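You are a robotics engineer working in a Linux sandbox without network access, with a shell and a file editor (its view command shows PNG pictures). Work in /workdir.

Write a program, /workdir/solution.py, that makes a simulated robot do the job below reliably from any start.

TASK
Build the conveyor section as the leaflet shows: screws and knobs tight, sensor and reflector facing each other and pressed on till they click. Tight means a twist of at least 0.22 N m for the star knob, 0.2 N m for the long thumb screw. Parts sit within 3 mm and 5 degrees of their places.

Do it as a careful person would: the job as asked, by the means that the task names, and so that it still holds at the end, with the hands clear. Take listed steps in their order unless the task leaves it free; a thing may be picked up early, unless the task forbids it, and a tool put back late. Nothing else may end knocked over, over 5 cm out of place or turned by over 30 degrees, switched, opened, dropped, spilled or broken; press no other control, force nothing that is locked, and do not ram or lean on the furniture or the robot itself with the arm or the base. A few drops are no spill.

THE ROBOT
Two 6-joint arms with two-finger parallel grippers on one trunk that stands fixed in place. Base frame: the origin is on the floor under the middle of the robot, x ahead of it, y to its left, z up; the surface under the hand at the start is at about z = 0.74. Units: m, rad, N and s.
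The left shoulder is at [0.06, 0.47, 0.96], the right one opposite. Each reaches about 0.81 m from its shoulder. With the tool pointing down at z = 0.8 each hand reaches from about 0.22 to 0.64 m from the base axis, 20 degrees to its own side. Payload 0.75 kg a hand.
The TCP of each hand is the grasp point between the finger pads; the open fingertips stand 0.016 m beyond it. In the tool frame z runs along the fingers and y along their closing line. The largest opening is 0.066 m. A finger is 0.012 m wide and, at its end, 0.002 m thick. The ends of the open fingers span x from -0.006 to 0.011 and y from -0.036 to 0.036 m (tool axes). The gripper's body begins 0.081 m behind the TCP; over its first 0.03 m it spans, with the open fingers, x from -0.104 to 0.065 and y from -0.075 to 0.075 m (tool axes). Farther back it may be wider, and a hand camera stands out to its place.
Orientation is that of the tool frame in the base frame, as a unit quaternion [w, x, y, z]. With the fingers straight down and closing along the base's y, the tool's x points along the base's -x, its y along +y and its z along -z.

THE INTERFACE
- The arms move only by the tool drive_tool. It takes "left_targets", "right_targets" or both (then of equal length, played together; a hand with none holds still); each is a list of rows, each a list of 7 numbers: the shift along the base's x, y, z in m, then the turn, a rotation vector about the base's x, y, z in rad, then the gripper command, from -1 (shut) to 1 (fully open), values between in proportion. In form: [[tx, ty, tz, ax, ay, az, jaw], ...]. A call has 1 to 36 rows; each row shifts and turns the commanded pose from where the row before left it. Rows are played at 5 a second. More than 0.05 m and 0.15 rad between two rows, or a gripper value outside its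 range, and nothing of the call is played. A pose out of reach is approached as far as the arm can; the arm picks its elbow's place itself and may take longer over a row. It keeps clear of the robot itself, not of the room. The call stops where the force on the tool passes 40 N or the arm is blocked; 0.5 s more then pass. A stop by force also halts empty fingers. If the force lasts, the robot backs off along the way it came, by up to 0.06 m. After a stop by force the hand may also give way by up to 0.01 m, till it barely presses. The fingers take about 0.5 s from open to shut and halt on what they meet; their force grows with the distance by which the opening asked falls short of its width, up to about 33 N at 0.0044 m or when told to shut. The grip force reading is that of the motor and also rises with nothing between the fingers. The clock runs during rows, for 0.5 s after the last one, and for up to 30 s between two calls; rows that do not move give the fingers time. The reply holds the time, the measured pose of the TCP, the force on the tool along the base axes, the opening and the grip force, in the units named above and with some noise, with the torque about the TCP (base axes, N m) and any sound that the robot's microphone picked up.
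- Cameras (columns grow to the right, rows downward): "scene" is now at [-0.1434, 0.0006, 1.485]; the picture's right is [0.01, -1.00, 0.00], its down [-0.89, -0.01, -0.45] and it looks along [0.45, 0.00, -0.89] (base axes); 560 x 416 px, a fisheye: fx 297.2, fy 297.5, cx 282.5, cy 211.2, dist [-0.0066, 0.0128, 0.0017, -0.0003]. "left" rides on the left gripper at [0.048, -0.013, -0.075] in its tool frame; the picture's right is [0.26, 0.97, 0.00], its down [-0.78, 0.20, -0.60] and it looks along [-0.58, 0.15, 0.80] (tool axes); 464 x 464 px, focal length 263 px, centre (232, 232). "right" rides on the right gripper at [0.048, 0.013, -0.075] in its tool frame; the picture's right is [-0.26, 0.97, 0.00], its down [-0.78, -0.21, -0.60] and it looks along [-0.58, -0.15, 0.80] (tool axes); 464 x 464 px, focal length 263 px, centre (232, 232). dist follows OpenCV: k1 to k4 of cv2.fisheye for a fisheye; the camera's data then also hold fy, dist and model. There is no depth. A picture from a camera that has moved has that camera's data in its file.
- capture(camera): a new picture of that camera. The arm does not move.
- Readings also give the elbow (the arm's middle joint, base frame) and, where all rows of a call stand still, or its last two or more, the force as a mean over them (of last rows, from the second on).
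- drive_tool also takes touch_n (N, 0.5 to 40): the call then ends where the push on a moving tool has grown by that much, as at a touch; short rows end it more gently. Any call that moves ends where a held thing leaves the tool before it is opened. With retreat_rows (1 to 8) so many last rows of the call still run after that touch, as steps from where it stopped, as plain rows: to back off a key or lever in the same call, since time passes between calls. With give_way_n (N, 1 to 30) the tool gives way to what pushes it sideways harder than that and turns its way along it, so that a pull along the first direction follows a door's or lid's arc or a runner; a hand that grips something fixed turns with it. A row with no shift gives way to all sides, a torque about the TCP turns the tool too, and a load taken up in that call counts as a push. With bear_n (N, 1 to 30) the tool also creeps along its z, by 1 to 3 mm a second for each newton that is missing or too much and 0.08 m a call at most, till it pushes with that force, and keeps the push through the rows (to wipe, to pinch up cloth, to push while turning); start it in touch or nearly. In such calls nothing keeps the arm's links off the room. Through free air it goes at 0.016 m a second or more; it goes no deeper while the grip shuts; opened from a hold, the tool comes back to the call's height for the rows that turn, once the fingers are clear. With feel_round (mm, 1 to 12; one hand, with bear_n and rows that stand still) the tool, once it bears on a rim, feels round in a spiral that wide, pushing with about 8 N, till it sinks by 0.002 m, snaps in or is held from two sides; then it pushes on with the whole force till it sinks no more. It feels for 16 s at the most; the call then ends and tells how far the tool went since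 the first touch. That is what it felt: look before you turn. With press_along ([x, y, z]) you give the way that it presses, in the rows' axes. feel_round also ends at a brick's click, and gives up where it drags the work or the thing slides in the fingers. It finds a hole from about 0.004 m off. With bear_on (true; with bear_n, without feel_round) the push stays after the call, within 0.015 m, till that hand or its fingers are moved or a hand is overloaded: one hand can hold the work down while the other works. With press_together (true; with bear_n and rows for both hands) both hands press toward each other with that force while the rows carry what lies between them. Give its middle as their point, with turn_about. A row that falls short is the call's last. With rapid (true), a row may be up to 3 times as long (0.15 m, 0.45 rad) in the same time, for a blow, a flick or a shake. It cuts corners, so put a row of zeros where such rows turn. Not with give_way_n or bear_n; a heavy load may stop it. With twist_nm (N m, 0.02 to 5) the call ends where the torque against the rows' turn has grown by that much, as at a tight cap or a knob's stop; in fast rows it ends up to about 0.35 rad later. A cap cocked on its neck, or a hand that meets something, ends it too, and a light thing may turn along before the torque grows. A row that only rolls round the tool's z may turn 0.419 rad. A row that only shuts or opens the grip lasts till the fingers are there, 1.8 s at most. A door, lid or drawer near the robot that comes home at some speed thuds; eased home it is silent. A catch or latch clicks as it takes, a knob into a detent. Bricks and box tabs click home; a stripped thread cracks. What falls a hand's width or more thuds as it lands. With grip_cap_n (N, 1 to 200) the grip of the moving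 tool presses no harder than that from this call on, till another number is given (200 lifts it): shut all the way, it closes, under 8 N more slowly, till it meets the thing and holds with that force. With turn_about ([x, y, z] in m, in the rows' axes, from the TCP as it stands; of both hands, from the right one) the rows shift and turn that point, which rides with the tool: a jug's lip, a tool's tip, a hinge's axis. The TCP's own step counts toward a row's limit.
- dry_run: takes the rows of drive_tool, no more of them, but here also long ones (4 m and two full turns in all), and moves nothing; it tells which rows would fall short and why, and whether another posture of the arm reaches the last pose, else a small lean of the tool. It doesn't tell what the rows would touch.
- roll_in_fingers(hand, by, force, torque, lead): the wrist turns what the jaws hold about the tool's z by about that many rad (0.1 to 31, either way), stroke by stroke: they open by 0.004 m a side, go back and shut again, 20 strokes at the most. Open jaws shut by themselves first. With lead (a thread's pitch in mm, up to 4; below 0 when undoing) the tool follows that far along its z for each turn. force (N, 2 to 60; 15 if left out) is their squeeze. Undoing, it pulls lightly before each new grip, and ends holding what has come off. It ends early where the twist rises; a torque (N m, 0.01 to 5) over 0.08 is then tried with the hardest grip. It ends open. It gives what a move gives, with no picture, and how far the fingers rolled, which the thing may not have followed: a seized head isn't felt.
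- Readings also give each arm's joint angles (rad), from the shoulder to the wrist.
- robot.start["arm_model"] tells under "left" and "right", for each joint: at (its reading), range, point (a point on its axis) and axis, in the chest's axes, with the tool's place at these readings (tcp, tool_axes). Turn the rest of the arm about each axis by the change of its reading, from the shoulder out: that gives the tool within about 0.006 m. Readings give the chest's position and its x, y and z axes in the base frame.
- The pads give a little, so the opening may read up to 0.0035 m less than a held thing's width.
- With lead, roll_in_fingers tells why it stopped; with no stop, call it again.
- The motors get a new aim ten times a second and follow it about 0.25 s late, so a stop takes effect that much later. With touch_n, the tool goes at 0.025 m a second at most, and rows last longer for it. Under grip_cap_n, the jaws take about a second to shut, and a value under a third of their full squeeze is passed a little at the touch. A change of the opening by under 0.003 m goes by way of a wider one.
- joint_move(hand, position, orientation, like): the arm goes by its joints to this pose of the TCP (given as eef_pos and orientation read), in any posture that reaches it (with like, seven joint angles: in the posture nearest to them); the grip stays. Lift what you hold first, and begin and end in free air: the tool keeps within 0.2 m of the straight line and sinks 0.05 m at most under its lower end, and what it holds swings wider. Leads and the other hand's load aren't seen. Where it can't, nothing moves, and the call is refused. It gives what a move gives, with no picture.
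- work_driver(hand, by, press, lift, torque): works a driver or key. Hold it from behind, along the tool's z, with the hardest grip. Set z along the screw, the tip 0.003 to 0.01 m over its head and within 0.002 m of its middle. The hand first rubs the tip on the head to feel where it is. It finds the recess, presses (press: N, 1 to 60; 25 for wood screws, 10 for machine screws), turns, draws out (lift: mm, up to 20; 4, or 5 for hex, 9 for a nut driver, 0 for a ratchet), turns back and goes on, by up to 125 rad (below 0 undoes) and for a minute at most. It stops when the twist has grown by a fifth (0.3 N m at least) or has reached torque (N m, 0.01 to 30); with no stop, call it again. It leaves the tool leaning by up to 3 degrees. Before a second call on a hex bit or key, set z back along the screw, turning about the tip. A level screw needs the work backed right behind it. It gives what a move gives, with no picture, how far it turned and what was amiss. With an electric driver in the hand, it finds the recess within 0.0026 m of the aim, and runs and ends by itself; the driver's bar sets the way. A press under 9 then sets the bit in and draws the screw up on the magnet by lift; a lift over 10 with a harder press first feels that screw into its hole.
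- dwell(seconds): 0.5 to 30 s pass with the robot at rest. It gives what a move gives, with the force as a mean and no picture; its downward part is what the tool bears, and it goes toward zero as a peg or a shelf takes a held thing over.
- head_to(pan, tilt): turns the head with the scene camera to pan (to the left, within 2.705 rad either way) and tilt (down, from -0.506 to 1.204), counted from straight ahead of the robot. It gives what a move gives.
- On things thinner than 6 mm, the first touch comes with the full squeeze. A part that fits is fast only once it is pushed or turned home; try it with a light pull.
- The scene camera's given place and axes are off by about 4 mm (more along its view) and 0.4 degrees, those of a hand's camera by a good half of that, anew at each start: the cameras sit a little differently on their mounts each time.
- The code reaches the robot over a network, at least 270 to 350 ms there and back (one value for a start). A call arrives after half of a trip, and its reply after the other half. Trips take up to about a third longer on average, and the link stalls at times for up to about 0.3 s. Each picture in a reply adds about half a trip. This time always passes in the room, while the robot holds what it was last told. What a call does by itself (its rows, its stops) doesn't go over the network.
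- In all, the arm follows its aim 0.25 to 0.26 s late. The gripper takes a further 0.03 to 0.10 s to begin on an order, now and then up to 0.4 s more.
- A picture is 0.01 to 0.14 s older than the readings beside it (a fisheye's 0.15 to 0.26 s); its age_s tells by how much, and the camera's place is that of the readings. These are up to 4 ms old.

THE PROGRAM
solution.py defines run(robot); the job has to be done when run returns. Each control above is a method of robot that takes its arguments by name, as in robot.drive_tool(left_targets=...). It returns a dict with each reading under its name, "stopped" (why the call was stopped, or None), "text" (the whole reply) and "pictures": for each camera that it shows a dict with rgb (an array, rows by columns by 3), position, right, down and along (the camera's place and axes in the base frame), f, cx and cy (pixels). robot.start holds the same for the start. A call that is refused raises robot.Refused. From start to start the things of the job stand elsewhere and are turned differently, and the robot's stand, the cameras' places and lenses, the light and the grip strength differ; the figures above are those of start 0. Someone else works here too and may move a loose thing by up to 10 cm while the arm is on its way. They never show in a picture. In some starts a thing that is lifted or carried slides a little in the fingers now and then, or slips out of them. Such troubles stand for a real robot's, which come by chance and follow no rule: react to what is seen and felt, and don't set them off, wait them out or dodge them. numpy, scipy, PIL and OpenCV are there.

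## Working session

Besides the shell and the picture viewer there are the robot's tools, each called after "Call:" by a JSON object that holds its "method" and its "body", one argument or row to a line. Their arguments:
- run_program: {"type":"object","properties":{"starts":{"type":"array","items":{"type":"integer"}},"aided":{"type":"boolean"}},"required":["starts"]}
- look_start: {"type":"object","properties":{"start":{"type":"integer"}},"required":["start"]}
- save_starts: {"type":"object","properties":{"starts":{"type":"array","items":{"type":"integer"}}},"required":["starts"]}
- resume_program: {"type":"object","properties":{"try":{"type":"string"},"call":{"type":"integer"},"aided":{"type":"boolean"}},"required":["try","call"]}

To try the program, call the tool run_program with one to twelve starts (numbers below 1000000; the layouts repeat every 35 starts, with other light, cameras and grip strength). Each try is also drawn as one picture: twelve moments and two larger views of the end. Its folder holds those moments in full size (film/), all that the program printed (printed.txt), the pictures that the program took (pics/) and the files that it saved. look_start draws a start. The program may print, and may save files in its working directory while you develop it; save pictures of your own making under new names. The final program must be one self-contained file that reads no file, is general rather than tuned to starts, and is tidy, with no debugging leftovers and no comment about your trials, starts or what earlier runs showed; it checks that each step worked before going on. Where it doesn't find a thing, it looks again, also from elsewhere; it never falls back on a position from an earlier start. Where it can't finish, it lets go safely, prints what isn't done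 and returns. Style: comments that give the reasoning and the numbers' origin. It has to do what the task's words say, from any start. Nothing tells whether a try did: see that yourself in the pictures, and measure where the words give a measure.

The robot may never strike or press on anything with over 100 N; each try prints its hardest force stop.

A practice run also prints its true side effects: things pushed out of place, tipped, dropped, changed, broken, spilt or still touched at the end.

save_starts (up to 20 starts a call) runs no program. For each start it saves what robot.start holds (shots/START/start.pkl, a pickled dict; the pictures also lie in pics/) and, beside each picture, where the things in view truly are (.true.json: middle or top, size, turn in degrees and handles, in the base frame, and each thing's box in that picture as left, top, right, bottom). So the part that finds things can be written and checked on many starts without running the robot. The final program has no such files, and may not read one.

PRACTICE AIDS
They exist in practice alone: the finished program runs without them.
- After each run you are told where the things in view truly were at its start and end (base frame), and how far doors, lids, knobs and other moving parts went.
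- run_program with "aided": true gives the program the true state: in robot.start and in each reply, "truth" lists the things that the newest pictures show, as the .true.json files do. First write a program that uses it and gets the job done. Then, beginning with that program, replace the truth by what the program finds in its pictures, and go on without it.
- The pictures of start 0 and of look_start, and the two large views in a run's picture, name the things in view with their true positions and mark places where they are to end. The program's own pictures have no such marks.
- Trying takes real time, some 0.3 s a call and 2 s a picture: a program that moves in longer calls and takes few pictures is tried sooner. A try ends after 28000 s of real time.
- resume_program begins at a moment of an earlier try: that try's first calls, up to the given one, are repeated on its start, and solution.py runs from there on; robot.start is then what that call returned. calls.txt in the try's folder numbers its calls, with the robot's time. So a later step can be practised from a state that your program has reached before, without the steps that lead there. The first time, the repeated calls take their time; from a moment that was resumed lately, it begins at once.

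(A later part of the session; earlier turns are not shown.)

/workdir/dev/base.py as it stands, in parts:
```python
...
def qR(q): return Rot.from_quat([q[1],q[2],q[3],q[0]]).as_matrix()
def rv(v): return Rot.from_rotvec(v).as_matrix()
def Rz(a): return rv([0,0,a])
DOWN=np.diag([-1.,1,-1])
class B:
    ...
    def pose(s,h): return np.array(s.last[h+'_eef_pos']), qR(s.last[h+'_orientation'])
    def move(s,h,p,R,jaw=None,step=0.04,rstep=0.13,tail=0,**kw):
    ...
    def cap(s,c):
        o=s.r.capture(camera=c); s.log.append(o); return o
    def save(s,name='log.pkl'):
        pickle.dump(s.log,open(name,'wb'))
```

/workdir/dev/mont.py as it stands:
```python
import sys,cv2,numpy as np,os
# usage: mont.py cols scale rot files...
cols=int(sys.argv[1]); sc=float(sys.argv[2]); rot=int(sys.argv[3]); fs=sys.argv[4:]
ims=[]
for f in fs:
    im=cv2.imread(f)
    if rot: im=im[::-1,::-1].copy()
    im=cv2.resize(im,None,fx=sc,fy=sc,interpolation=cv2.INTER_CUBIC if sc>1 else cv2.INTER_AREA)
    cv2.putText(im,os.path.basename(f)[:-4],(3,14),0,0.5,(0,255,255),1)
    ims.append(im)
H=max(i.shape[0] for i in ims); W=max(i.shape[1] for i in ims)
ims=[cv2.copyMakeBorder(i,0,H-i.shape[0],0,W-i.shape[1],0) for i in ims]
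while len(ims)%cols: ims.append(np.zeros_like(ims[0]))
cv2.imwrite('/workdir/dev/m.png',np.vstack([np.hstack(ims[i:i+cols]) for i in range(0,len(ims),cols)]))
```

View /workdir/dev/m.png

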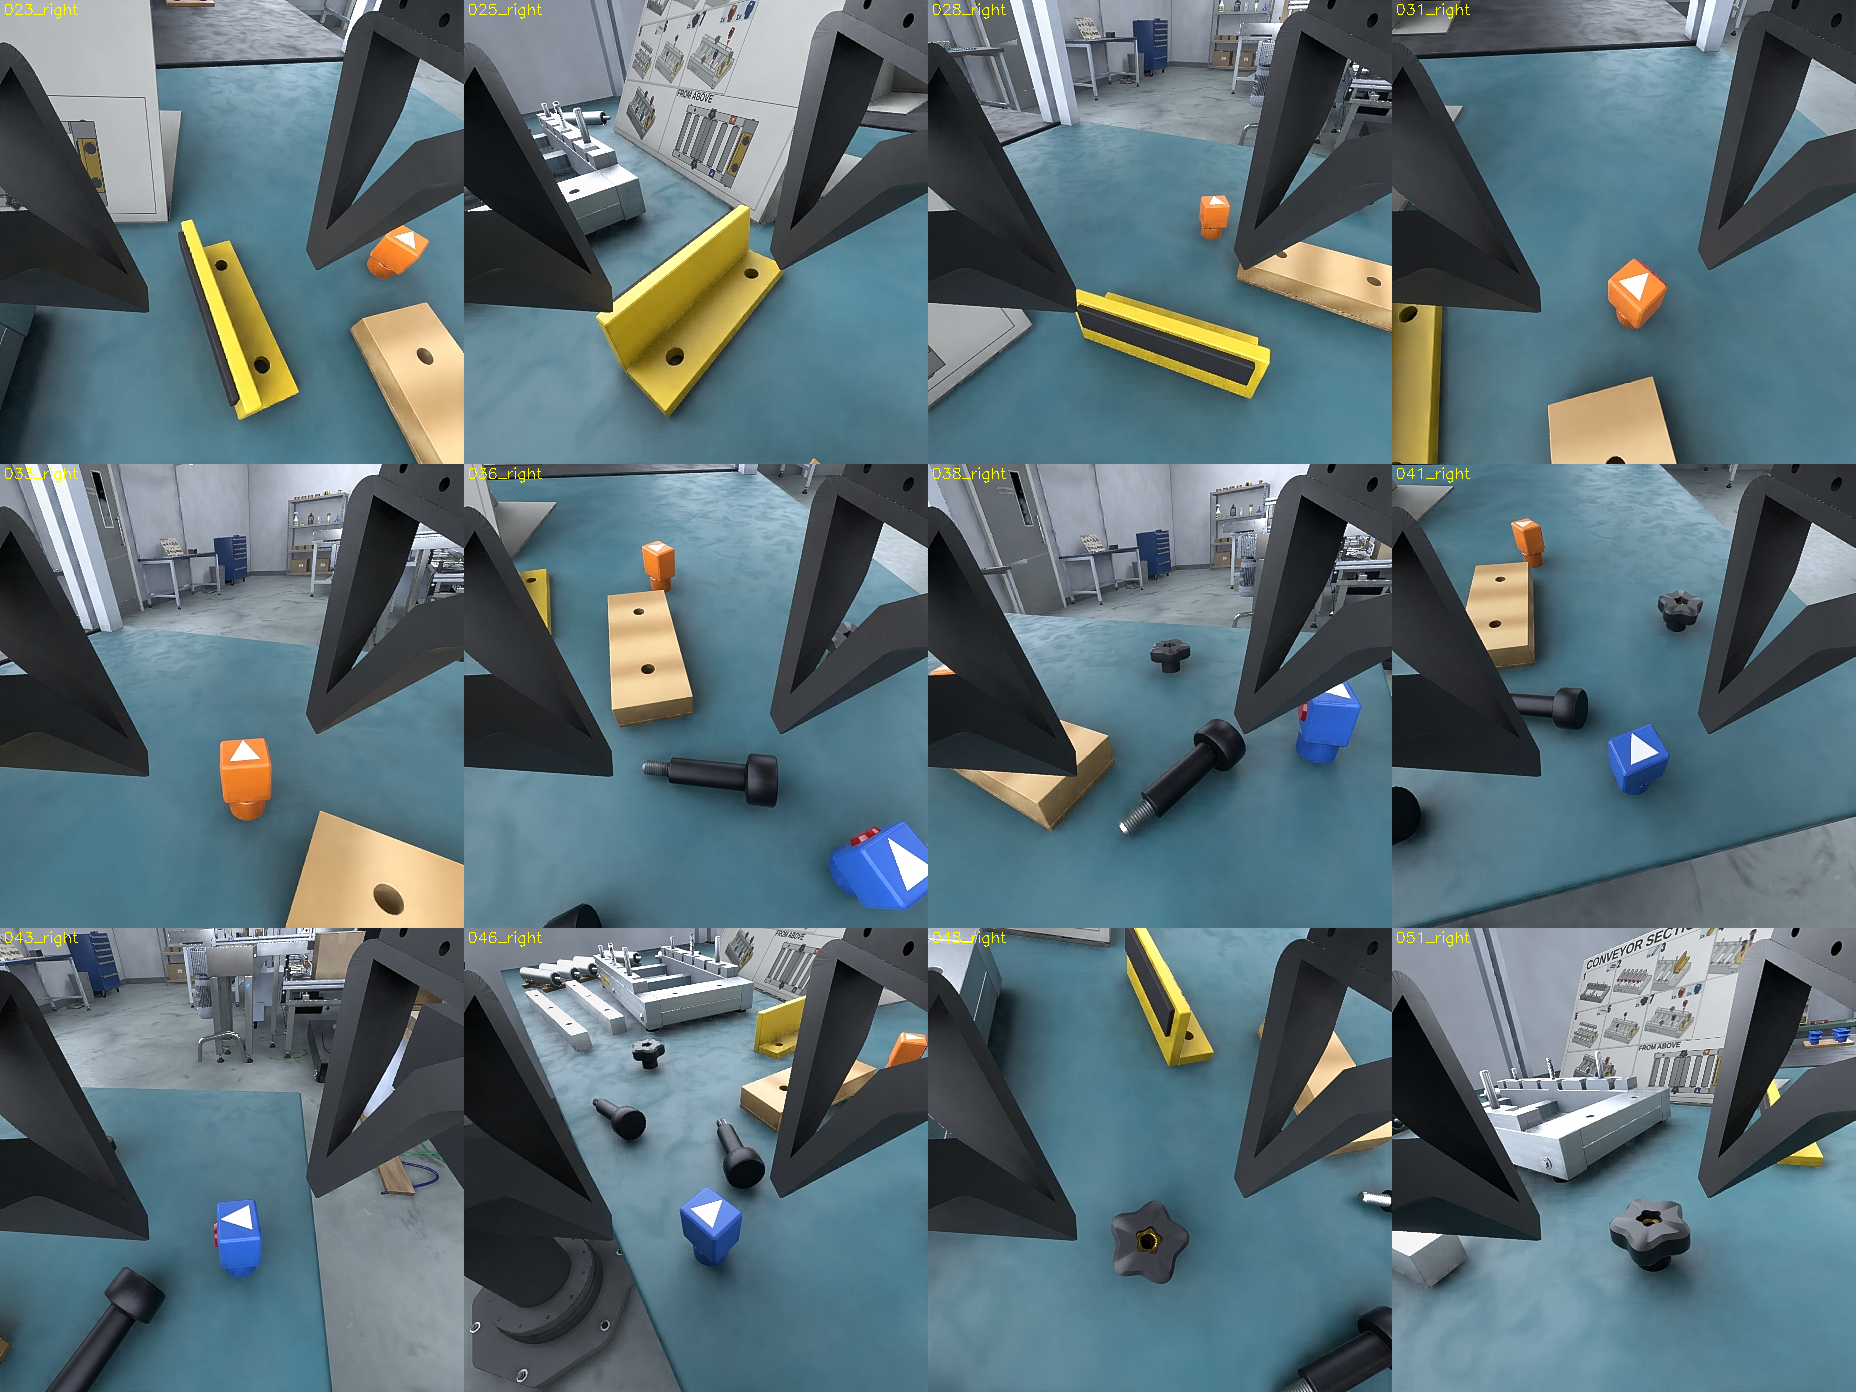

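```bash
cd /workdir; cat > dev/e3.py <<'E'
def fr(o): return [(t['centre'],t['yaw'],t['tilt']) for t in o['truth'] if t['name']=='conveyor frame']
def run(robot):
    b=B(robot)
    b.move('right',[0.35,-0.4,1.05],DOWN)
    robot.head_to(pan=0.0,tilt=0.85)
    # left cross member: frame long axis yaw -96
    u=np.array([np.cos(np.radians(-96)),np.sin(np.radians(-96)),0]); c=np.array([0.506,0.044,0])
    p=c-u*0.155+[0,0,0.775]
    R=Rz(np.radians(-6))@DOWN
    b.move('left',p+[0,0,0.10],R,tail=2); b.cap('left')
    b.move('left',p+[0,0,0.04],R,tail=2,step=0.02); b.cap('left')
    b.move('left',p,R,tail=2,step=0.01); b.cap('left')
    b.last=robot.drive_tool(left_targets=[[0,0,0,0,0,0,-1]]*3); print(b.last['left_gripper_width'],b.last['left_wrist_force'])
    print(fr(b.cap('scene')))
    for i in range(6):
        b.last=robot.drive_tool(left_targets=[[0,0.003,0,0,0,0,-1]]*3); print(b.pose('left')[0],b.last['left_wrist_force'],b.last['stopped'])
    print(fr(b.cap('scene')))
    for i in range(6):
        b.last=robot.drive_tool(left_targets=[[0,0,0.003,0,0,0,-1]]*3); print(b.pose('left')[0],b.last['left_wrist_force'],b.last['stopped'])
    print(fr(b.cap('scene')));b.cap('left')
    b.last=robot.drive_tool(left_targets=[[0,0,-0.003,0,0,0,-1]]*18); print(b.pose('left')[0],b.last['left_wrist_force'],b.last['stopped'])
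    b.last=robot.drive_tool(left_targets=[[0,0,0,0,0,0,1]]*3)
    b.move('left',p+[0,0.05,0.10],R,tail=2); b.cap('left')
    b.save()
E
cat dev/base.py dev/e3.py > solution.py
```

```text
(no output)
```

Call:
{"method": "run_program", "body": {
  "starts": [0],
  "aided": true
}}

```text
start 0: the program ran to its end; ended at 42 s after 29 calls; force stops 0; side effects: none; picture: runs/006_start0/film.png
truly, at the start (base frame, m): conveyor frame middle [0.506, 0.044, 0.785], turned -96.0 degrees; short steel roller middle [0.325, 0.304, 0.762], turned -67.0 degrees; short steel roller middle [0.371, 0.324, 0.762], turned -67.0 degrees; short steel roller middle [0.417, 0.344, 0.762], turned -67.0 degrees; short steel roller middle [0.462, 0.364, 0.762], turned -67.0 degrees; short steel roller middle [0.694, 0.317, 0.754], turned 123.0 degrees; short steel roller middle [0.554, 0.404, 0.762], turned -67.0 degrees; guide rail middle [0.298, 0.031, 0.751], turned 94.0 degrees; guide rail middle [0.368, 0.058, 0.751], turned -90.0 degrees; end stop middle [0.541, -0.259, 0.762], turned -83.0 degrees; star knob middle [0.361, -0.209, 0.752], turned -5.0 degrees; star knob middle [0.422, -0.508, 0.752], turned 144.0 degrees; long thumb screw middle [0.29, -0.29, 0.749], turned 13.0 degrees; long thumb screw middle [0.351, -0.382, 0.749], turned -19.0 degrees; light sensor middle [0.294, -0.438, 0.76], turned -78.0 degrees; reflector middle [0.553, -0.386, 0.76], turned 31.0 degrees
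truly, at the end (base frame, m): conveyor frame middle [0.498, 0.084, 0.785], turned -95.0 degrees; short steel roller middle [0.325, 0.304, 0.762], turned -67.0 degrees; short steel roller middle [0.371, 0.324, 0.762], turned -67.0 degrees; short steel roller middle [0.417, 0.344, 0.762], turned -67.0 degrees; short steel roller middle [0.462, 0.364, 0.762], turned -67.0 degrees; short steel roller middle [0.694, 0.317, 0.754], turned 123.0 degrees; short steel roller middle [0.554, 0.404, 0.762], turned -67.0 degrees; guide rail middle [0.298, 0.031, 0.751], turned 94.0 degrees; guide rail middle [0.368, 0.058, 0.751], turned -90.0 degrees; end stop middle [0.541, -0.259, 0.762], turned -83.0 degrees; star knob middle [0.361, -0.209, 0.752], turned -5.0 degrees; star knob middle [0.422, -0.508, 0.752], turned 144.0 degrees; long thumb screw middle [0.29, -0.29, 0.749], turned 13.0 degrees; long thumb screw middle [0.351, -0.382, 0.749], turned -19.0 degrees; light sensor middle [0.294, -0.438, 0.76], turned -78.0 degrees; reflector middle [0.553, -0.386, 0.76], turned 31.0 degrees
right move [ 0.35 -0.4   1.05] err [-0.4  0.2  3.8] [0.3438 0.2292 0.    ] F [3.8, 0.9, 1.9] pics []
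left move [0.5222 0.1982 0.875 ] err [-4.9019  3.0491 -2.7   ] [-0.3192  0.4756  0.1551] F [-8.3, 4.7, -0.7] pics []
left move [0.5222 0.1982 0.815 ] err [ 3.8981 -0.5509  6.2   ] [-0.6019 -0.542   0.0407] F [0.4, 1.0, 2.0] pics []
left move [0.5222 0.1982 0.775 ] err [-1.4019  1.7491 -1.7   ] [0.2468 0.3312 0.0407] F [-1.5, 0.7, 1.2] pics []
0.0239 [4.4, -2.6, 5.4]
[([0.506, 0.044, 0.785], -96.0, 0)]
[0.5203 0.1968 0.7729] [9.0, -7.1, 2.3] None
[0.5201 0.1971 0.773 ] [14.3, -13.0, -0.7] None
[0.5183 0.1979 0.773 ] [17.1, -17.8, 0.3] None
[0.5144 0.2006 0.7729] [13.9, -18.3, 0.3] None
[0.5111 0.2034 0.7729] [13.1, -19.4, -0.6] None
[0.5079 0.2082 0.7729] [11.0, -21.4, -0.5] None
[([0.499, 0.054, 0.785], -94.0, 0)]
[0.5054 0.2131 0.7731] [8.2, -17.0, -5.4] None
[0.5025 0.2201 0.7732] [6.9, -15.0, -10.3] None
[0.5007 0.2274 0.7736] [7.5, -13.6, -14.1] None
[0.5001 0.2305 0.778 ] [6.2, -12.2, -17.3] None
[0.4974 0.2323 0.7796] [6.8, -11.8, -19.5] None
[0.495  0.2338 0.7814] [8.9, -13.1, -21.7] None
[([0.49, 0.08, 0.789], -92.0, 1)]
[0.5095 0.2374 0.7748] [-4.7, -3.1, 8.8] None
left move [0.5222 0.2482 0.875 ] err [  4.2981  12.5491 -18.2   ] [0.9571 0.7528 0.0407] F [-0.2, -0.3, -2.7] pics []
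```

```bash
cd /workdir; cd runs/006*/pics; python3 /workdir/dev/mont.py 3 1.0 1 $(ls *left.png | tail -n +2)
```

```text
(no output)
```

View /workdir/dev/m.png

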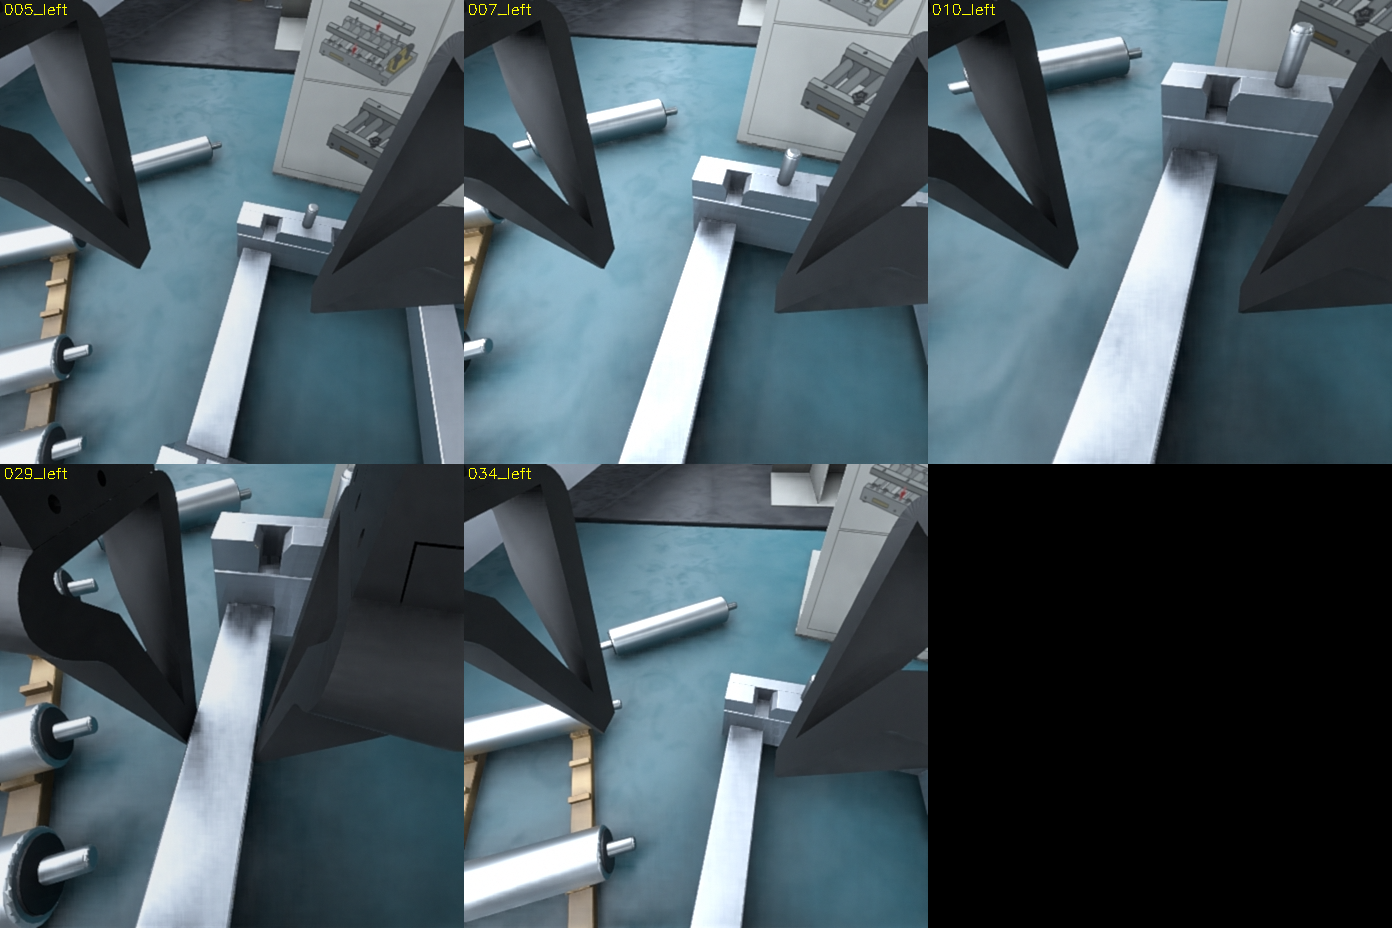

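```bash
cd /workdir; cat > dev/kin0.py <<'E'
import numpy as np,pickle
from scipy.spatial.transform import Rotation as Rot
np.set_printoptions(precision=4, suppress=True, linewidth=160)
for s in [0,1,5,12]:
  st=pickle.load(open(f'shots/{s}/start.pkl','rb'))
  for h in ['left','right']:
    m=st['arm_model'][h]
    at=np.array(m['at']);P=np.array(m['point']);A=np.array(m['axis'])
    T=np.eye(4); out=[]
    for j in range(7):
        if j==2: continue
        p=T[:3,:3]@P[j]+T[:3,3]; a=T[:3,:3]@A[j]
        out.append((j,p,a))
        R=Rot.from_rotvec(A[j]/np.linalg.norm(A[j])*(-at[j])).as_matrix()
        E=np.eye(4);E[:3,:3]=R;E[:3,3]=P[j]-R@P[j]
        T=T@E
    if s==0:
        for o in out: print(h,o)
    print(s,h,T[:3,:3]@m['tcp']+T[:3,3],(T[:3,:3]@np.array(m['tool_axes']).T).ravel(), st['pictures'][h]['f'], st['pictures']['scene']['f'], st['pictures']['scene']['position'])
E
python3 dev/kin0.py
```

```text
left (0, array([ 0.06 ,  0.47 , -0.048]), array([ 0.,  0., -1.]))
left (1, array([0.06, 0.47, 0.  ]), array([-0.0001,  1.    ,  0.    ]))
left (3, array([0.1195, 0.47  , 0.3   ]), array([-0.0001,  1.    , -0.    ]))
left (4, array([0.1196, 0.47  , 0.5   ]), array([-0.,  0., -1.]))
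left (5, array([0.1196, 0.47  , 0.6   ]), array([-0.0002,  1.    ,  0.    ]))
left (6, array([0.1195, 0.47  , 0.7048]), array([ 0.0001,  0.0001, -1.    ]))
0 left [0.1195 0.47   0.7997] [ 1.      0.0007 -0.0009 -0.0007  1.     -0.0001  0.0009  0.      1.    ] 262.6 297.2 [-0.1434  0.0006  1.485 ]
right (0, array([ 0.06  , -0.47  , -0.0481]), array([0., 0., 1.]))
right (1, array([ 0.06, -0.47,  0.  ]), array([-0.,  1.,  0.]))
right (3, array([ 0.1196, -0.47  ,  0.3   ]), array([-0.,  1.,  0.]))
right (4, array([ 0.1195, -0.4699,  0.5   ]), array([-0.0001, -0.    ,  1.    ]))
right (5, array([ 0.1195, -0.47  ,  0.5999]), array([-0.,  1.,  0.]))
right (6, array([ 0.1195, -0.47  ,  0.7046]), array([-0.0001, -0.    ,  1.    ]))
0 right [ 0.1194 -0.47    0.7997] [ 1.     -0.0009 -0.0009  0.0009  1.     -0.      0.0008  0.      1.    ] 262.6 297.2 [-0.1434  0.0006  1.485 ]
1 left [0.1194 0.47   0.7997] [ 1.      0.0008 -0.0007 -0.0008  1.      0.      0.0008 -0.0001  1.    ] 262.6 297.2 [-0.1235 -0.0178  1.5144]
1 right [ 0.1196 -0.4701  0.7997] [ 1.     -0.0007 -0.0007  0.0007  1.     -0.      0.0007  0.      1.    ] 262.6 297.2 [-0.1235 -0.0178  1.5144]
5 left [0.1194 0.47   0.7998] [ 1.      0.0008 -0.0007 -0.0008  1.      0.0001  0.0007 -0.0001  1.    ] 262.6 297.2 [-0.154  -0.0271  1.4814]
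5 right [ 0.1196 -0.47    0.7998] [ 1.     -0.0008 -0.0007  0.0008  1.     -0.      0.0007 -0.      1.    ] 262.6 297.2 [-0.154  -0.0271  1.4814]
12 left [0.1195 0.47   0.7998] [ 1.      0.0009 -0.0009 -0.0008  1.     -0.      0.0009  0.      1.    ] 262.6 297.2 [-0.1478 -0.0074  1.4816]
12 right [ 0.1193 -0.47    0.7997] [ 1.     -0.001  -0.0007  0.001   1.     -0.0001  0.0007  0.0001  1.    ] 262.6 297.2 [-0.1478 -0.0074  1.4816]
```

```bash
cd /workdir; cat > dev/kin.py <<'E'
SIDE={'left':-1,'right':1}
def Ry(a): return rv([0,a,0])
def shoulder(h): return np.array([0.06,-0.47*SIDE[h],0.96])
def fk(h,q,full=False):
    s=SIDE[h]; p=shoulder(h); P=[];A=[]
    R=Rz(s*q[0]); P.append(p);A.append(np.array([0,0,s*1.]))
    P.append(p);A.append(R[:,1]); R=R@Ry(q[1]); p=p+R@[0.0595,0,0.3]
    P.append(p);A.append(R[:,1]); R=R@Ry(q[3]); p=p+R@[0,0,0.3]
    P.append(p);A.append(s*R[:,2]); R=R@Rz(s*q[4])
    P.append(p);A.append(R[:,1]); R=R@Ry(q[5])
    P.append(p);A.append(s*R[:,2]); R=R@Rz(s*q[6]); p=p+R@[0,0,0.1997]
    return (p,R,np.array(P),np.array(A)) if full else (p,R)
def ik(h,p,R):
    s=SIDE[h]; w=np.asarray(p)-R[:,2]*0.1997-shoulder(h)
    d=np.linalg.norm(w); L=math.hypot(0.0595,0.3); off=math.atan2(0.0595,0.3)
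    if d>L+0.3-1e-4: return None
    a0=math.atan2(w[1],w[0]); r=math.hypot(w[0],w[1])
    bend=math.acos((d*d-L*L-0.09)/(2*L*0.3))
    q1=math.atan2(r,w[2])-math.atan2(0.3*math.sin(bend),L+0.3*math.cos(bend))-off
    q3=bend+off
    M=(Rz(a0)@Ry(q1+q3)).T@R
    q5=math.acos(np.clip(M[2,2],-1,1)); a4=math.atan2(M[1,2],M[0,2]); a6=math.atan2(M[2,1],-M[2,0])
    return np.array([s*a0,q1,0,q3,s*a4,q5,s*a6])
def reach(h,p,R): return np.linalg.norm(np.asarray(p)-R[:,2]*0.1997-shoulder(h))
E
cat > dev/e4.py <<'E'
def run(robot):
    b=B(robot); rng=np.random.default_rng(int(robot.start['left_eef_pos'][0]*1e4))
    fr=[t for t in robot.start['truth'] if t['name']=='conveyor frame'][0]
    c=np.array(fr['centre'])
    b.move('right',[0.30,-0.45,1.05],DOWN)
    b.move('left',[0.30,0.45,1.05],DOWN)
    robot.head_to(pan=0.0,tilt=0.85)
    b.log.append((b.last,robot.capture(camera='scene')))
    for h in ['left','right']:
        n=0
        while n<9:
            az=rng.uniform(-70,70)+SIDE[h]*35
            R=rv([rng.uniform(-.4,.4),rng.uniform(-.4,.3),0])@Rz(np.radians(az))@DOWN
            p=np.array([rng.uniform(0.25,0.6),rng.uniform(-0.4,0.5),rng.uniform(0.88,0.98)])
            q=ik(h,p,R)
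            if q is None or reach(h,p,R)>0.595 or abs(q[4])>1 or q[5]>2.1 or q[5]<0.5 or abs(q[6])>2.5 or reach(h,p,R)<0.3: continue
            cam=p+R@[0.048,0.013*SIDE[h],-0.075]
            d=R.T@(c-cam); dist=np.linalg.norm(d); d/=dist
            if dist>0.33 or d@np.array([-0.2,-0.1*SIDE[h],0.97])<0.93: continue
            b.move(h,p,R,tail=2)
            b.log.append((b.last,robot.capture(camera=h))); n+=1
        b.move(h,[0.30,-0.45*SIDE[h],1.05],DOWN)
    b.save()
E
cat dev/base.py dev/kin.py > /tmp/k.py; cat >> /tmp/k.py <<'E'
for s in [0,1,5]:
  st=pickle.load(open(f'shots/{s}/start.pkl','rb'))
  for h in SIDE:
    q=st[h+'_joint angles']; p,R=fk(h,q); print(p-st[h+'_eef_pos'],Rot.from_matrix(R@qR(st[h+'_orientation']).T).as_rotvec(),ik(h,p,R)-q)
E
python3 /tmp/k.py; cat dev/base.py dev/kin.py dev/e4.py > solution.py
```

```text
[-0.0004  0.0002 -0.0006] [ 0.0018  0.0019 -0.001 ] [ 0.  0.  0. -0.  0.  0. -0.]
[-0.0002  0.0003  0.0001] [0.0006 0.001  0.0012] [ 0. -0.  0.  0. -0. -0.  0.]
[ 0.0003  0.0001 -0.    ] [-0.0012 -0.0007 -0.001 ] [ 0.  0.  0. -0.  0.  0.  0.]
[-0.0004 -0.     -0.0003] [-0.001   0.0007  0.0011] [ 0. -0.  0.  0.  0.  0.  0.]
[-0.0001  0.0001 -0.0002] [0.0004 0.0016 0.0007] [-0.  0.  0. -0.  0.  0.  0.]
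[-0.0004 -0.      0.0003] [ 0.      0.0006 -0.001 ] [-0.  0.  0. -0. -0.  0. -0.]
```

Call:
{"method": "run_program", "body": {
  "starts": [0,1,3,7],
  "aided": true
}}

```text
start 0: the program ran to its end; ended at 72 s after 42 calls; force stops 0; side effects: none; picture: runs/007_start0/film.png
truly, at the start (base frame, m): conveyor frame middle [0.506, 0.044, 0.785], turned -96.0 degrees; short steel roller middle [0.325, 0.304, 0.762], turned -67.0 degrees; short steel roller middle [0.371, 0.324, 0.762], turned -67.0 degrees; short steel roller middle [0.417, 0.344, 0.762], turned -67.0 degrees; short steel roller middle [0.462, 0.364, 0.762], turned -67.0 degrees; short steel roller middle [0.694, 0.317, 0.754], turned 123.0 degrees; short steel roller middle [0.554, 0.404, 0.762], turned -67.0 degrees; guide rail middle [0.298, 0.031, 0.751], turned 94.0 degrees; guide rail middle [0.368, 0.058, 0.751], turned -90.0 degrees; end stop middle [0.541, -0.259, 0.762], turned -83.0 degrees; star knob middle [0.361, -0.209, 0.752], turned -5.0 degrees; star knob middle [0.422, -0.508, 0.752], turned 144.0 degrees; long thumb screw middle [0.29, -0.29, 0.749], turned 13.0 degrees; long thumb screw middle [0.351, -0.382, 0.749], turned -19.0 degrees; light sensor middle [0.294, -0.438, 0.76], turned -78.0 degrees; reflector middle [0.553, -0.386, 0.76], turned 31.0 degrees
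truly, at the end (base frame, m): conveyor frame middle [0.506, 0.044, 0.785], turned -96.0 degrees; short steel roller middle [0.325, 0.304, 0.762], turned -67.0 degrees; short steel roller middle [0.371, 0.324, 0.762], turned -67.0 degrees; short steel roller middle [0.417, 0.344, 0.762], turned -67.0 degrees; short steel roller middle [0.462, 0.364, 0.762], turned -67.0 degrees; short steel roller middle [0.694, 0.317, 0.754], turned 123.0 degrees; short steel roller middle [0.554, 0.404, 0.762], turned -67.0 degrees; guide rail middle [0.298, 0.031, 0.751], turned 94.0 degrees; guide rail middle [0.368, 0.058, 0.751], turned -90.0 degrees; end stop middle [0.541, -0.259, 0.762], turned -83.0 degrees; star knob middle [0.361, -0.209, 0.752], turned -5.0 degrees; star knob middle [0.422, -0.508, 0.752], turned 144.0 degrees; long thumb screw middle [0.29, -0.29, 0.749], turned 13.0 degrees; long thumb screw middle [0.351, -0.382, 0.749], turned -19.0 degrees; light sensor middle [0.294, -0.438, 0.76], turned -78.0 degrees; reflector middle [0.553, -0.386, 0.76], turned 31.0 degrees
 -0.45  1.05] err [-0.8  1.3  5.1] [ 0.573   0.3438 -0.2292] F [3.0, 0.2, 2.0] pics []
left move [0.3  0.45 1.05] err [ 2.  -1.8  5.2] [-0.4584  0.1146  0.1146] F [4.7, -1.1, 2.2] pics []
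left move [0.503  0.0769 0.9697] err [-3.3131  3.8111 -9.4779] [0.0496 1.0829 0.4654] F [-10.1, 8.1, -3.4] pics []
left move [0.5138 0.112  0.974 ] err [ 0.7746 -3.9146 -9.6666] [ 0.9911 -0.2556 -0.4655] F [7.4, -4.8, 0.8] pics []
left move [0.392  0.0496 0.9295] err [0.3859 1.8191 3.5663] [-0.6716  1.3602 -0.4326] F [5.3, -6.5, 0.5] pics []
left move [0.4141 0.0712 0.9744] err [-3.4502 -1.1524  8.9165] [-0.3756 -0.7854 -0.7723] F [-6.2, 8.1, -2.8] pics []
left move [0.4858 0.1048 0.8903] err [ -0.27    -0.5059 -11.1298] [2.0747 0.8399 0.1154] F [7.5, -7.1, -0.8] pics []
left move [0.4625 0.0744 0.951 ] err [2.9958 2.7021 8.4934] [-0.8896 -0.1898  0.8199] F [-7.5, 8.2, -1.7] pics []
left move [0.3216 0.0996 0.9247] err [ 2.3594  0.7095 -2.1474] [0.1169 2.1474 0.0791] F [3.4, -6.1, -0.8] pics []
left move [0.3788 0.0362 0.9755] err [-5.458  -1.3249  2.2204] [ 0.8238 -0.5153 -1.429 ] F [-5.0, 8.2, -1.8] pics []
left move [0.4463 0.0315 0.9164] err [ 0.7646 -0.3903  0.6828] [ 1.6772 -0.3975  0.7667] F [-3.8, 5.4, 0.2] pics []
left move [0.3  0.45 1.05] err [ 4.5 -3.6  7.6] [-1.375   0.2292  0.8021] F [4.4, -0.8, 2.6] pics []
right move [0.3666 0.0033 0.9765] err [ 1.2408 -3.692  -7.2212] [-0.0338  0.5221 -0.3063] F [-5.5, -7.6, -2.0] pics []
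right move [0.4371 0.0288 0.8836] err [-2.0039  2.677   1.8469] [0.406  0.604  0.3767] F [-1.3, -1.0, 1.8] pics []
right move [0.3915 0.0115 0.8901] err [  3.7455  -3.7995 -14.507 ] [-2.5583  0.2146 -0.4634] F [4.7, 8.0, -1.2] pics []
right move [ 0.4412 -0.0712  0.9414] err [-3.5123  2.2376 13.0088] [ 0.5216  2.9419 -0.1402] F [-4.7, -3.9, 0.0] pics []
right move [ 0.4227 -0.065   0.9572] err [ 4.62   -0.0967 -9.6783] [-1.8823 -0.     -0.0092] F [5.7, 6.4, 0.0] pics []
right move [ 0.4415 -0.0197  0.9268] err [-0.8454 -1.1712  8.5654] [-1.484  -1.4819 -0.3738] F [-5.5, -7.6, -0.3] pics []
right move [0.3841 0.0068 0.958 ] err [ 0.0749  1.7085 -9.962 ] [-0.4938  1.352  -0.1974] F [4.4, 6.7, -0.5] pics []
right move [0.4212 0.0437 0.9785] err [-3.591   1.0875  7.9738] [0.9452 0.5701 0.6975] F [-6.7, -8.8, -1.1] pics []
right move [ 0.4561 -0.0399  0.9554] err [ 2.373  -1.4908  1.8097] [ 0.3211  0.5186 -0.7382] F [-8.0, -8.3, -2.2] pics []
right move [ 0.3  -0.45  1.05] err [1.7 4.3 6.8] [-0.3438 -0.4583  1.1459] F [3.1, 0.1, 1.8] pics []

start 1: the program ran to its end; ended at 74 s after 42 calls; force stops 0; side effects: none; picture: runs/007_start1/film.png
truly, at the start (base frame, m): conveyor frame middle [0.5, -0.008, 0.785], turned -90.0 degrees; short steel roller middle [0.417, 0.394, 0.762], turned -104.0 degrees; short steel roller middle [0.465, 0.382, 0.762], turned -104.0 degrees; short steel roller middle [0.514, 0.37, 0.762], turned -104.0 degrees; short steel roller middle [0.563, 0.359, 0.762], turned -104.0 degrees; short steel roller middle [0.441, 0.246, 0.754], turned 2.0 degrees; short steel roller middle [0.66, 0.335, 0.762], turned -104.0 degrees; guide rail middle [0.303, 0.044, 0.751], turned -87.0 degrees; guide rail middle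 [0.376, 0.048, 0.751], turned 91.0 degrees; end stop middle [0.336, -0.284, 0.762], turned 77.0 degrees; star knob middle [0.443, -0.24, 0.752], turned 116.0 degrees; star knob middle [0.499, -0.485, 0.752], turned -4.0 degrees; long thumb screw middle [0.597, -0.336, 0.75], turned 26.0 degrees; long thumb screw middle [0.511, -0.251, 0.749], turned 167.0 degrees; light sensor middle [0.595, -0.461, 0.76], turned 125.0 degrees; reflector middle [0.324, -0.41, 0.76], turned -9.0 degrees
truly, at the end (base frame, m): conveyor frame middle [0.5, -0.008, 0.785], turned -90.0 degrees; short steel roller middle [0.417, 0.394, 0.762], turned -104.0 degrees; short steel roller middle [0.465, 0.382, 0.762], turned -104.0 degrees; short steel roller middle [0.514, 0.37, 0.762], turned -104.0 degrees; short steel roller middle [0.563, 0.359, 0.762], turned -104.0 degrees; short steel roller middle [0.441, 0.246, 0.754], turned 2.0 degrees; short steel roller middle [0.66, 0.335, 0.762], turned -104.0 degrees; guide rail middle [0.303, 0.044, 0.751], turned -87.0 degrees; guide rail middle [0.376, 0.048, 0.751], turned 91.0 degrees; end stop middle [0.336, -0.284, 0.762], turned 77.0 degrees; star knob middle [0.443, -0.24, 0.752], turned 116.0 degrees; star knob middle [0.499, -0.485, 0.752], turned -4.0 degrees; long thumb screw middle [0.597, -0.336, 0.75], turned 26.0 degrees; long thumb screw middle [0.511, -0.251, 0.749], turned 167.0 degrees; light sensor middle [0.595, -0.461, 0.76], turned 125.0 degrees; reflector middle [0.324, -0.41, 0.76], turned -9.0 degrees
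 0.6875  0.1146 -0.2292] F [3.5, 0.4, 1.4] pics []
left move [0.3  0.45 1.05] err [ 1.6 -0.1  4.6] [-0.8021  0.      0.2292] F [3.4, 0.4, 2.0] pics []
left move [ 0.378  -0.0048  0.9429] err [-2.6883  4.5005 -7.5059] [0.4081 0.4288 0.2458] F [-2.5, 6.7, 0.4] pics []
left move [ 0.3945 -0.0177  0.9708] err [-2.0088 -4.7122 -0.7406] [ 1.0381 -1.0604 -0.7299] F [-6.7, 9.3, -3.7] pics []
left move [0.5153 0.1111 0.9137] err [-0.3693  0.7366  1.8721] [0.6663 2.8992 0.3828] F [-5.5, 3.6, 0.1] pics []
left move [0.4934 0.0686 0.9125] err [  3.1779   3.677  -11.7728] [ 1.3827  0.0339 -0.589 ] F [6.7, -5.9, -0.2] pics []
left move [ 0.3858 -0.0177  0.9663] err [-0.1625 -1.9088 10.4873] [ 0.9785 -1.4437 -0.3831] F [-4.3, 8.4, -2.4] pics []
left move [ 0.4657 -0.0008  0.933 ] err [ -3.49    -0.958  -14.0249] [1.4517 0.5195 0.1955] F [6.5, -8.4, -0.9] pics []
left move [0.3647 0.041  0.966 ] err [6.6437 1.7085 7.5151] [-0.5079  2.7961  0.8362] F [6.0, -5.9, 0.1] pics []
left move [0.4605 0.0835 0.934 ] err [-7.3964 -1.552   7.9896] [ 1.9951 -0.7838 -0.9955] F [-5.6, 5.3, -1.8] pics []
left move [ 0.3994 -0.0207  0.8833] err [ 2.8243  5.1748 -1.2893] [0.625  2.1403 0.8819] F [-4.9, 8.9, -0.4] pics []
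left move [0.3  0.45 1.05] err [ 1.  -6.5  6.1] [ 1.375  -0.3438 -0.3438] F [1.0, -0.8, -0.8] pics []
right move [ 0.44   -0.0992  0.9546] err [ 1.911  -4.4157 -5.0354] [ 0.1111  1.0288 -0.3421] F [-3.9, -4.5, -0.3] pics []
right move [ 0.3955 -0.1125  0.9177] err [-3.0177  3.1091 -5.7803] [-0.3165  0.258   0.4161] F [4.4, 4.1, -1.8] pics []
right move [ 0.453  -0.0661  0.949 ] err [ 1.3395 -3.1733  5.9112] [-2.8152  0.3168 -0.5093] F [-4.9, -5.6, -0.8] pics []
right move [ 0.4129 -0.0824  0.974 ] err [-0.3525  5.4875 -8.165 ] [0.2017 1.8767 0.0915] F [4.9, 6.2, -0.4] pics []
right move [ 0.3747 -0.0403  0.9651] err [-0.9703 -3.5867  8.7389] [-0.0518 -0.6596  1.0158] F [-3.8, -7.8, -1.8] pics []
right move [ 0.4884 -0.0515  0.9561] err [ 1.8213 -1.0586 -1.3773] [-0.5664  0.4552 -1.2959] F [-8.2, -6.7, -1.7] pics []
right move [ 0.3297 -0.0058  0.9467] err [-1.2433  1.8931 -7.288 ] [-0.4321  1.4909  0.8739] F [3.8, 6.5, 0.0] pics []
right move [ 0.489  -0.0811  0.8893] err [ 0.6896 -2.7345  8.3555] [ 0.874   0.5822 -0.493 ] F [-8.1, -7.9, -0.4] pics []
right move [ 0.3643 -0.0669  0.9722] err [ 0.7348  3.4531 -6.5496] [-1.7929 -0.5166  0.255 ] F [3.9, 5.5, -0.5] pics []
right move [ 0.3  -0.45  1.05] err [-0.8  1.6  9.4] [ 0.1146 -0.5729 -0.4584] F [1.3, 0.1, -2.8] pics []

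start 3: the program ran to its end; ended at 73 s after 42 calls; force stops 0; side effects: none; picture: runs/007_start3/film.png
truly, at the start (base frame, m): conveyor frame middle [0.504, 0.14, 0.785], turned -92.0 degrees; short steel roller middle [0.37, 0.48, 0.762], turned -104.0 degrees; short steel roller middle [0.418, 0.468, 0.762], turned -104.0 degrees; short steel roller middle [0.467, 0.455, 0.762], turned -104.0 degrees; short steel roller middle [0.515, 0.443, 0.762], turned -104.0 degrees; short steel roller middle [0.564, 0.431, 0.762], turned -104.0 degrees; short steel roller middle [0.612, 0.418, 0.762], turned -104.0 degrees; guide rail middle [0.291, 0.254, 0.751], turned -91.0 degrees; guide rail middle [0.341, 0.065, 0.751], turned -87.0 degrees; end stop middle [0.562, -0.238, 0.762], turned 6.0 degrees; star knob middle [0.372, -0.178, 0.752], turned -98.0 degrees; star knob middle [0.499, -0.336, 0.752], turned -4.0 degrees; long thumb screw middle [0.308, -0.246, 0.75], turned -104.0 degrees; long thumb screw middle [0.442, -0.156, 0.749], turned -142.0 degrees; light sensor middle [0.281, -0.028, 0.76], turned -180.0 degrees; reflector middle [0.322, -0.349, 0.76], turned -122.0 degrees
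truly, at the end (base frame, m): conveyor frame middle [0.504, 0.14, 0.785], turned -92.0 degrees; short steel roller middle [0.37, 0.48, 0.762], turned -104.0 degrees; short steel roller middle [0.418, 0.468, 0.762], turned -104.0 degrees; short steel roller middle [0.467, 0.455, 0.762], turned -104.0 degrees; short steel roller middle [0.515, 0.443, 0.762], turned -104.0 degrees; short steel roller middle [0.564, 0.431, 0.762], turned -104.0 degrees; short steel roller middle [0.612, 0.418, 0.762], turned -104.0 degrees; guide rail middle [0.291, 0.254, 0.751], turned -91.0 degrees; guide rail middle [0.341, 0.065, 0.751], turned -87.0 degrees; end stop middle [0.562, -0.238, 0.762], turned 6.0 degrees; star knob middle [0.372, -0.178, 0.752], turned -98.0 degrees; star knob middle [0.499, -0.336, 0.752], turned -4.0 degrees; long thumb screw middle [0.308, -0.246, 0.75], turned -104.0 degrees; long thumb screw middle [0.442, -0.156, 0.749], turned -142.0 degrees; light sensor middle [0.281, -0.028, 0.76], turned -180.0 degrees; reflector middle [0.322, -0.349, 0.76], turned -122.0 degrees
r [-0.6 -0.8  3.8] [ 0.8021  0.3438 -0.4584] F [4.6, -0.2, 2.4] pics []
left move [0.3  0.45 1.05] err [ 2.2 -1.8  4.5] [-0.3438 -0.1146  0.2292] F [3.3, -1.3, 2.2] pics []
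left move [0.4255 0.0793 0.9526] err [-3.7154  6.6057 -7.8956] [0.2358 0.9168 0.0324] F [-7.0, 6.4, -1.7] pics []
left move [0.4568 0.1675 0.9717] err [-0.4599 -3.9517  1.5871] [ 0.4414 -0.3017 -1.0123] F [-6.7, 5.4, -3.1] pics []
left move [0.4356 0.247  0.9691] err [ 0.3709 -2.1516 -3.3125] [1.0069 0.2912 0.3152] F [3.8, -2.7, -0.8] pics []
left move [0.4536 0.1109 0.9027] err [-2.1161  6.4767  1.5227] [-0.7704  1.9875 -0.0697] F [-5.1, 3.7, 0.2] pics []
left move [0.4774 0.1458 0.9351] err [ 1.9821 -1.2622  0.1697] [ 0.2922  0.4518 -1.1171] F [-6.1, 6.5, -1.0] pics []
left move [0.3537 0.1543 0.9583] err [ 3.1067 -2.5447 -1.3838] [ 2.1522 -0.2469  0.9356] F [4.7, -5.3, 0.2] pics []
left move [0.5224 0.134  0.9016] err [-4.2861 -0.6982  0.2408] [-0.0657 -0.3283 -0.436 ] F [-7.5, 7.5, -0.4] pics []
left move [0.4039 0.2134 0.8994] err [ 0.2664 -1.0118 -0.351 ] [-0.1018  0.3277  0.7994] F [4.8, -3.1, -2.1] pics []
left move [0.3602 0.193  0.9787] err [ 1.2239  2.9918 -2.9165] [ 0.5988  2.926  -0.3014] F [-1.5, 1.3, -3.3] pics []
left move [0.3  0.45 1.05] err [-0.3 -4.2  5.5] [ 1.7187  0.     -1.1458] F [1.1, -0.2, -3.5] pics []
right move [0.341  0.0694 0.933 ] err [ 1.409  -4.2044 -7.3864] [-0.6441  0.7327  0.1311] F [-4.0, -7.4, -1.6] pics []
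right move [0.4207 0.0407 0.9273] err [-1.9056  2.033  -0.7339] [-1.1185 -0.5428  0.7372] F [-7.4, -9.2, -2.9] pics []
right move [0.4185 0.0031 0.9577] err [  3.2264   2.5814 -12.0138] [-0.3828  0.8746 -1.5745] F [8.5, 10.6, 0.0] pics []
right move [0.3324 0.109  0.9293] err [-3.2519 -0.5784 13.6947] [ 0.403  -1.2891  1.3447] F [1.2, 2.5, 3.0] pics []
right move [ 0.4604 -0.0272  0.9539] err [  2.762   -0.8964 -11.5812] [-0.8906  1.0426 -0.9676] F [6.4, 7.1, -0.4] pics []
right move [0.3859 0.0291 0.9549] err [-1.2215 -2.0286 11.5483] [0.6839 1.3719 0.7832] F [-4.8, -7.5, -1.5] pics []
right move [0.3719 0.0781 0.9555] err [-2.3025  1.4957 -1.5876] [-0.9289 -0.7358  0.2443] F [-5.3, -8.1, -1.1] pics []
right move [ 0.4826 -0.0053  0.9407] err [ 2.8146 -1.5897  0.7068] [ 0.3463  0.6195 -1.3473] F [-6.7, -6.7, -0.8] pics []
right move [0.361  0.0417 0.9169] err [ -2.5505   3.1995 -10.2747] [-1.0126  0.7127  1.8547] F [3.5, 7.3, -0.4] pics []
right move [ 0.3  -0.45  1.05] err [ 2.1  1.7 13.6] [-1.375  -0.5729 -0.8021] F [-0.2, 0.4, -2.0] pics []

start 7: the program ran to its end; ended at 76 s after 42 calls; force stops 0; side effects: none; picture: runs/007_start7/film.png
truly, at the start (base frame, m): conveyor frame middle [0.569, 0.083, 0.785], turned 89.0 degrees; short steel roller middle [0.44, 0.404, 0.762], turned -101.0 degrees; short steel roller middle [0.489, 0.394, 0.762], turned -101.0 degrees; short steel roller middle [0.538, 0.385, 0.762], turned -101.0 degrees; short steel roller middle [0.587, 0.375, 0.762], turned -101.0 degrees; short steel roller middle [0.636, 0.366, 0.762], turned -101.0 degrees; short steel roller middle [0.685, 0.357, 0.762], turned -101.0 degrees; guide rail middle [0.338, 0.05, 0.751], turned -93.0 degrees; guide rail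 middle [0.423, 0.071, 0.751], turned -88.0 degrees; end stop middle [0.378, -0.387, 0.762], turned 175.0 degrees; star knob middle [0.574, -0.212, 0.752], turned 160.0 degrees; star knob middle [0.388, -0.142, 0.752], turned -31.0 degrees; long thumb screw middle [0.372, -0.276, 0.749], turned -175.0 degrees; long thumb screw middle [0.474, -0.202, 0.749], turned -176.0 degrees; light sensor middle [0.555, -0.391, 0.76], turned 10.0 degrees; reflector middle [0.626, -0.321, 0.76], turned 3.0 degrees
truly, at the end (base frame, m): conveyor frame middle [0.569, 0.083, 0.785], turned 89.0 degrees; short steel roller middle [0.44, 0.404, 0.762], turned -101.0 degrees; short steel roller middle [0.489, 0.394, 0.762], turned -101.0 degrees; short steel roller middle [0.538, 0.385, 0.762], turned -101.0 degrees; short steel roller middle [0.587, 0.375, 0.762], turned -101.0 degrees; short steel roller middle [0.636, 0.366, 0.762], turned -101.0 degrees; short steel roller middle [0.685, 0.357, 0.762], turned -101.0 degrees; guide rail middle [0.338, 0.05, 0.751], turned -93.0 degrees; guide rail middle [0.423, 0.071, 0.751], turned -88.0 degrees; end stop middle [0.378, -0.387, 0.762], turned 175.0 degrees; star knob middle [0.574, -0.212, 0.752], turned 160.0 degrees; star knob middle [0.388, -0.142, 0.752], turned -31.0 degrees; long thumb screw middle [0.372, -0.276, 0.749], turned -175.0 degrees; long thumb screw middle [0.474, -0.202, 0.749], turned -176.0 degrees; light sensor middle [0.555, -0.391, 0.76], turned 10.0 degrees; reflector middle [0.626, -0.321, 0.76], turned 3.0 degrees
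[2.4 1.7 4.3] [ 0.6875  0.1146 -0.1146] F [4.4, 1.5, 2.1] pics []
left move [0.3  0.45 1.05] err [ 0.8 -1.8  3.7] [-0.573   0.2292  0.1146] F [4.3, -0.7, 2.5] pics []
left move [0.4762 0.0958 0.9401] err [-3.3077  4.4901 -6.7814] [ 0.1814  0.9235 -0.0585] F [-7.6, 7.5, -1.6] pics []
left move [0.4732 0.09   0.9238] err [ -2.1272  -2.8903 -11.0706] [2.0785 0.4237 0.0982] F [6.3, -6.4, -1.2] pics []
left move [0.4311 0.144  0.9389] err [4.0792 2.8301 5.4688] [-1.0923  1.1136  0.0398] F [5.2, -5.4, -0.2] pics []
left move [0.5554 0.1571 0.8909] err [-5.5142 -0.6863  4.0861] [-0.2718 -0.2945  0.0271] F [-5.0, 2.5, 0.2] pics []
left move [0.5062 0.0742 0.9432] err [2.4344 1.6727 0.0782] [ 0.6369 -0.5002 -0.0905] F [-7.2, 7.3, -1.7] pics []
left move [0.4015 0.1043 0.9466] err [ 3.1651 -1.0553 -4.73  ] [0.1266 1.1419 0.3321] F [5.2, -6.2, -1.1] pics []
left move [0.5082 0.1784 0.9582] err [-5.0138 -0.601  -0.31  ] [ 1.7214 -0.2621 -0.0415] F [-2.2, 1.5, -1.8] pics []
left move [0.5242 0.1998 0.964 ] err [ 1.9517 -1.6461  7.5091] [-0.7141  3.3856  0.3962] F [-8.3, 2.7, -1.0] pics []
left move [0.4414 0.09   0.9277] err [ 2.1695  3.8111 -8.5841] [ 2.4529  0.2018 -0.2275] F [5.0, -5.3, -0.4] pics []
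left move [0.3  0.45 1.05] err [-0.4 -3.1 10.2] [ 0.1146 -1.0313  0.3438] F [0.9, -0.9, -1.4] pics []
right move [ 0.5204 -0.0372  0.9588] err [-1.222  -2.4577 -7.943 ] [-0.9289  0.1137  0.0319] F [-8.2, -6.6, -2.6] pics []
right move [0.4161 0.0284 0.9108] err [ 1.0453 -0.0142 -8.8454] [-0.2998  2.081   0.321 ] F [4.7, 7.2, 0.0] pics []
right move [ 0.4892 -0.0296  0.9132] err [-1.2825 -0.6455  9.8933] [1.0966 0.3887 0.4121] F [-6.3, -7.0, -1.0] pics []
right move [0.4346 0.0066 0.9702] err [  3.8123   1.4634 -12.6815] [-1.1125  0.4    -0.1984] F [5.7, 7.4, -0.1] pics []
right move [ 0.4831 -0.0052  0.9072] err [-6.079   0.8126 11.3309] [-2.8662 -1.042  -0.3373] F [-7.0, -7.5, -1.4] pics []
right move [0.402  0.0387 0.9512] err [  0.7882  -0.0998 -15.2988] [-1.5092  0.4827  0.4918] F [-0.2, 0.3, -2.1] pics []
right move [ 0.4999 -0.0206  0.9289] err [ 1.0845 -2.3233 15.3336] [-0.4885 -1.2781 -1.8355] F [-7.2, -7.3, -1.2] pics []
right move [0.4676 0.0047 0.8943] err [  1.7126  -2.324  -13.6317] [-1.4281  3.4323  0.174 ] F [7.9, 8.3, -0.6] pics []
right move [ 0.4977 -0.0124  0.9584] err [ 0.588   2.9851 14.1459] [-2.6638 -1.0499  0.2584] F [-6.6, -7.4, -0.9] pics []
right move [ 0.3  -0.45  1.05] err [ 2.4  3.8 10.8] [ 0.8021 -0.5729 -0.5729] F [3.3, 0.2, 1.5] pics []
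```

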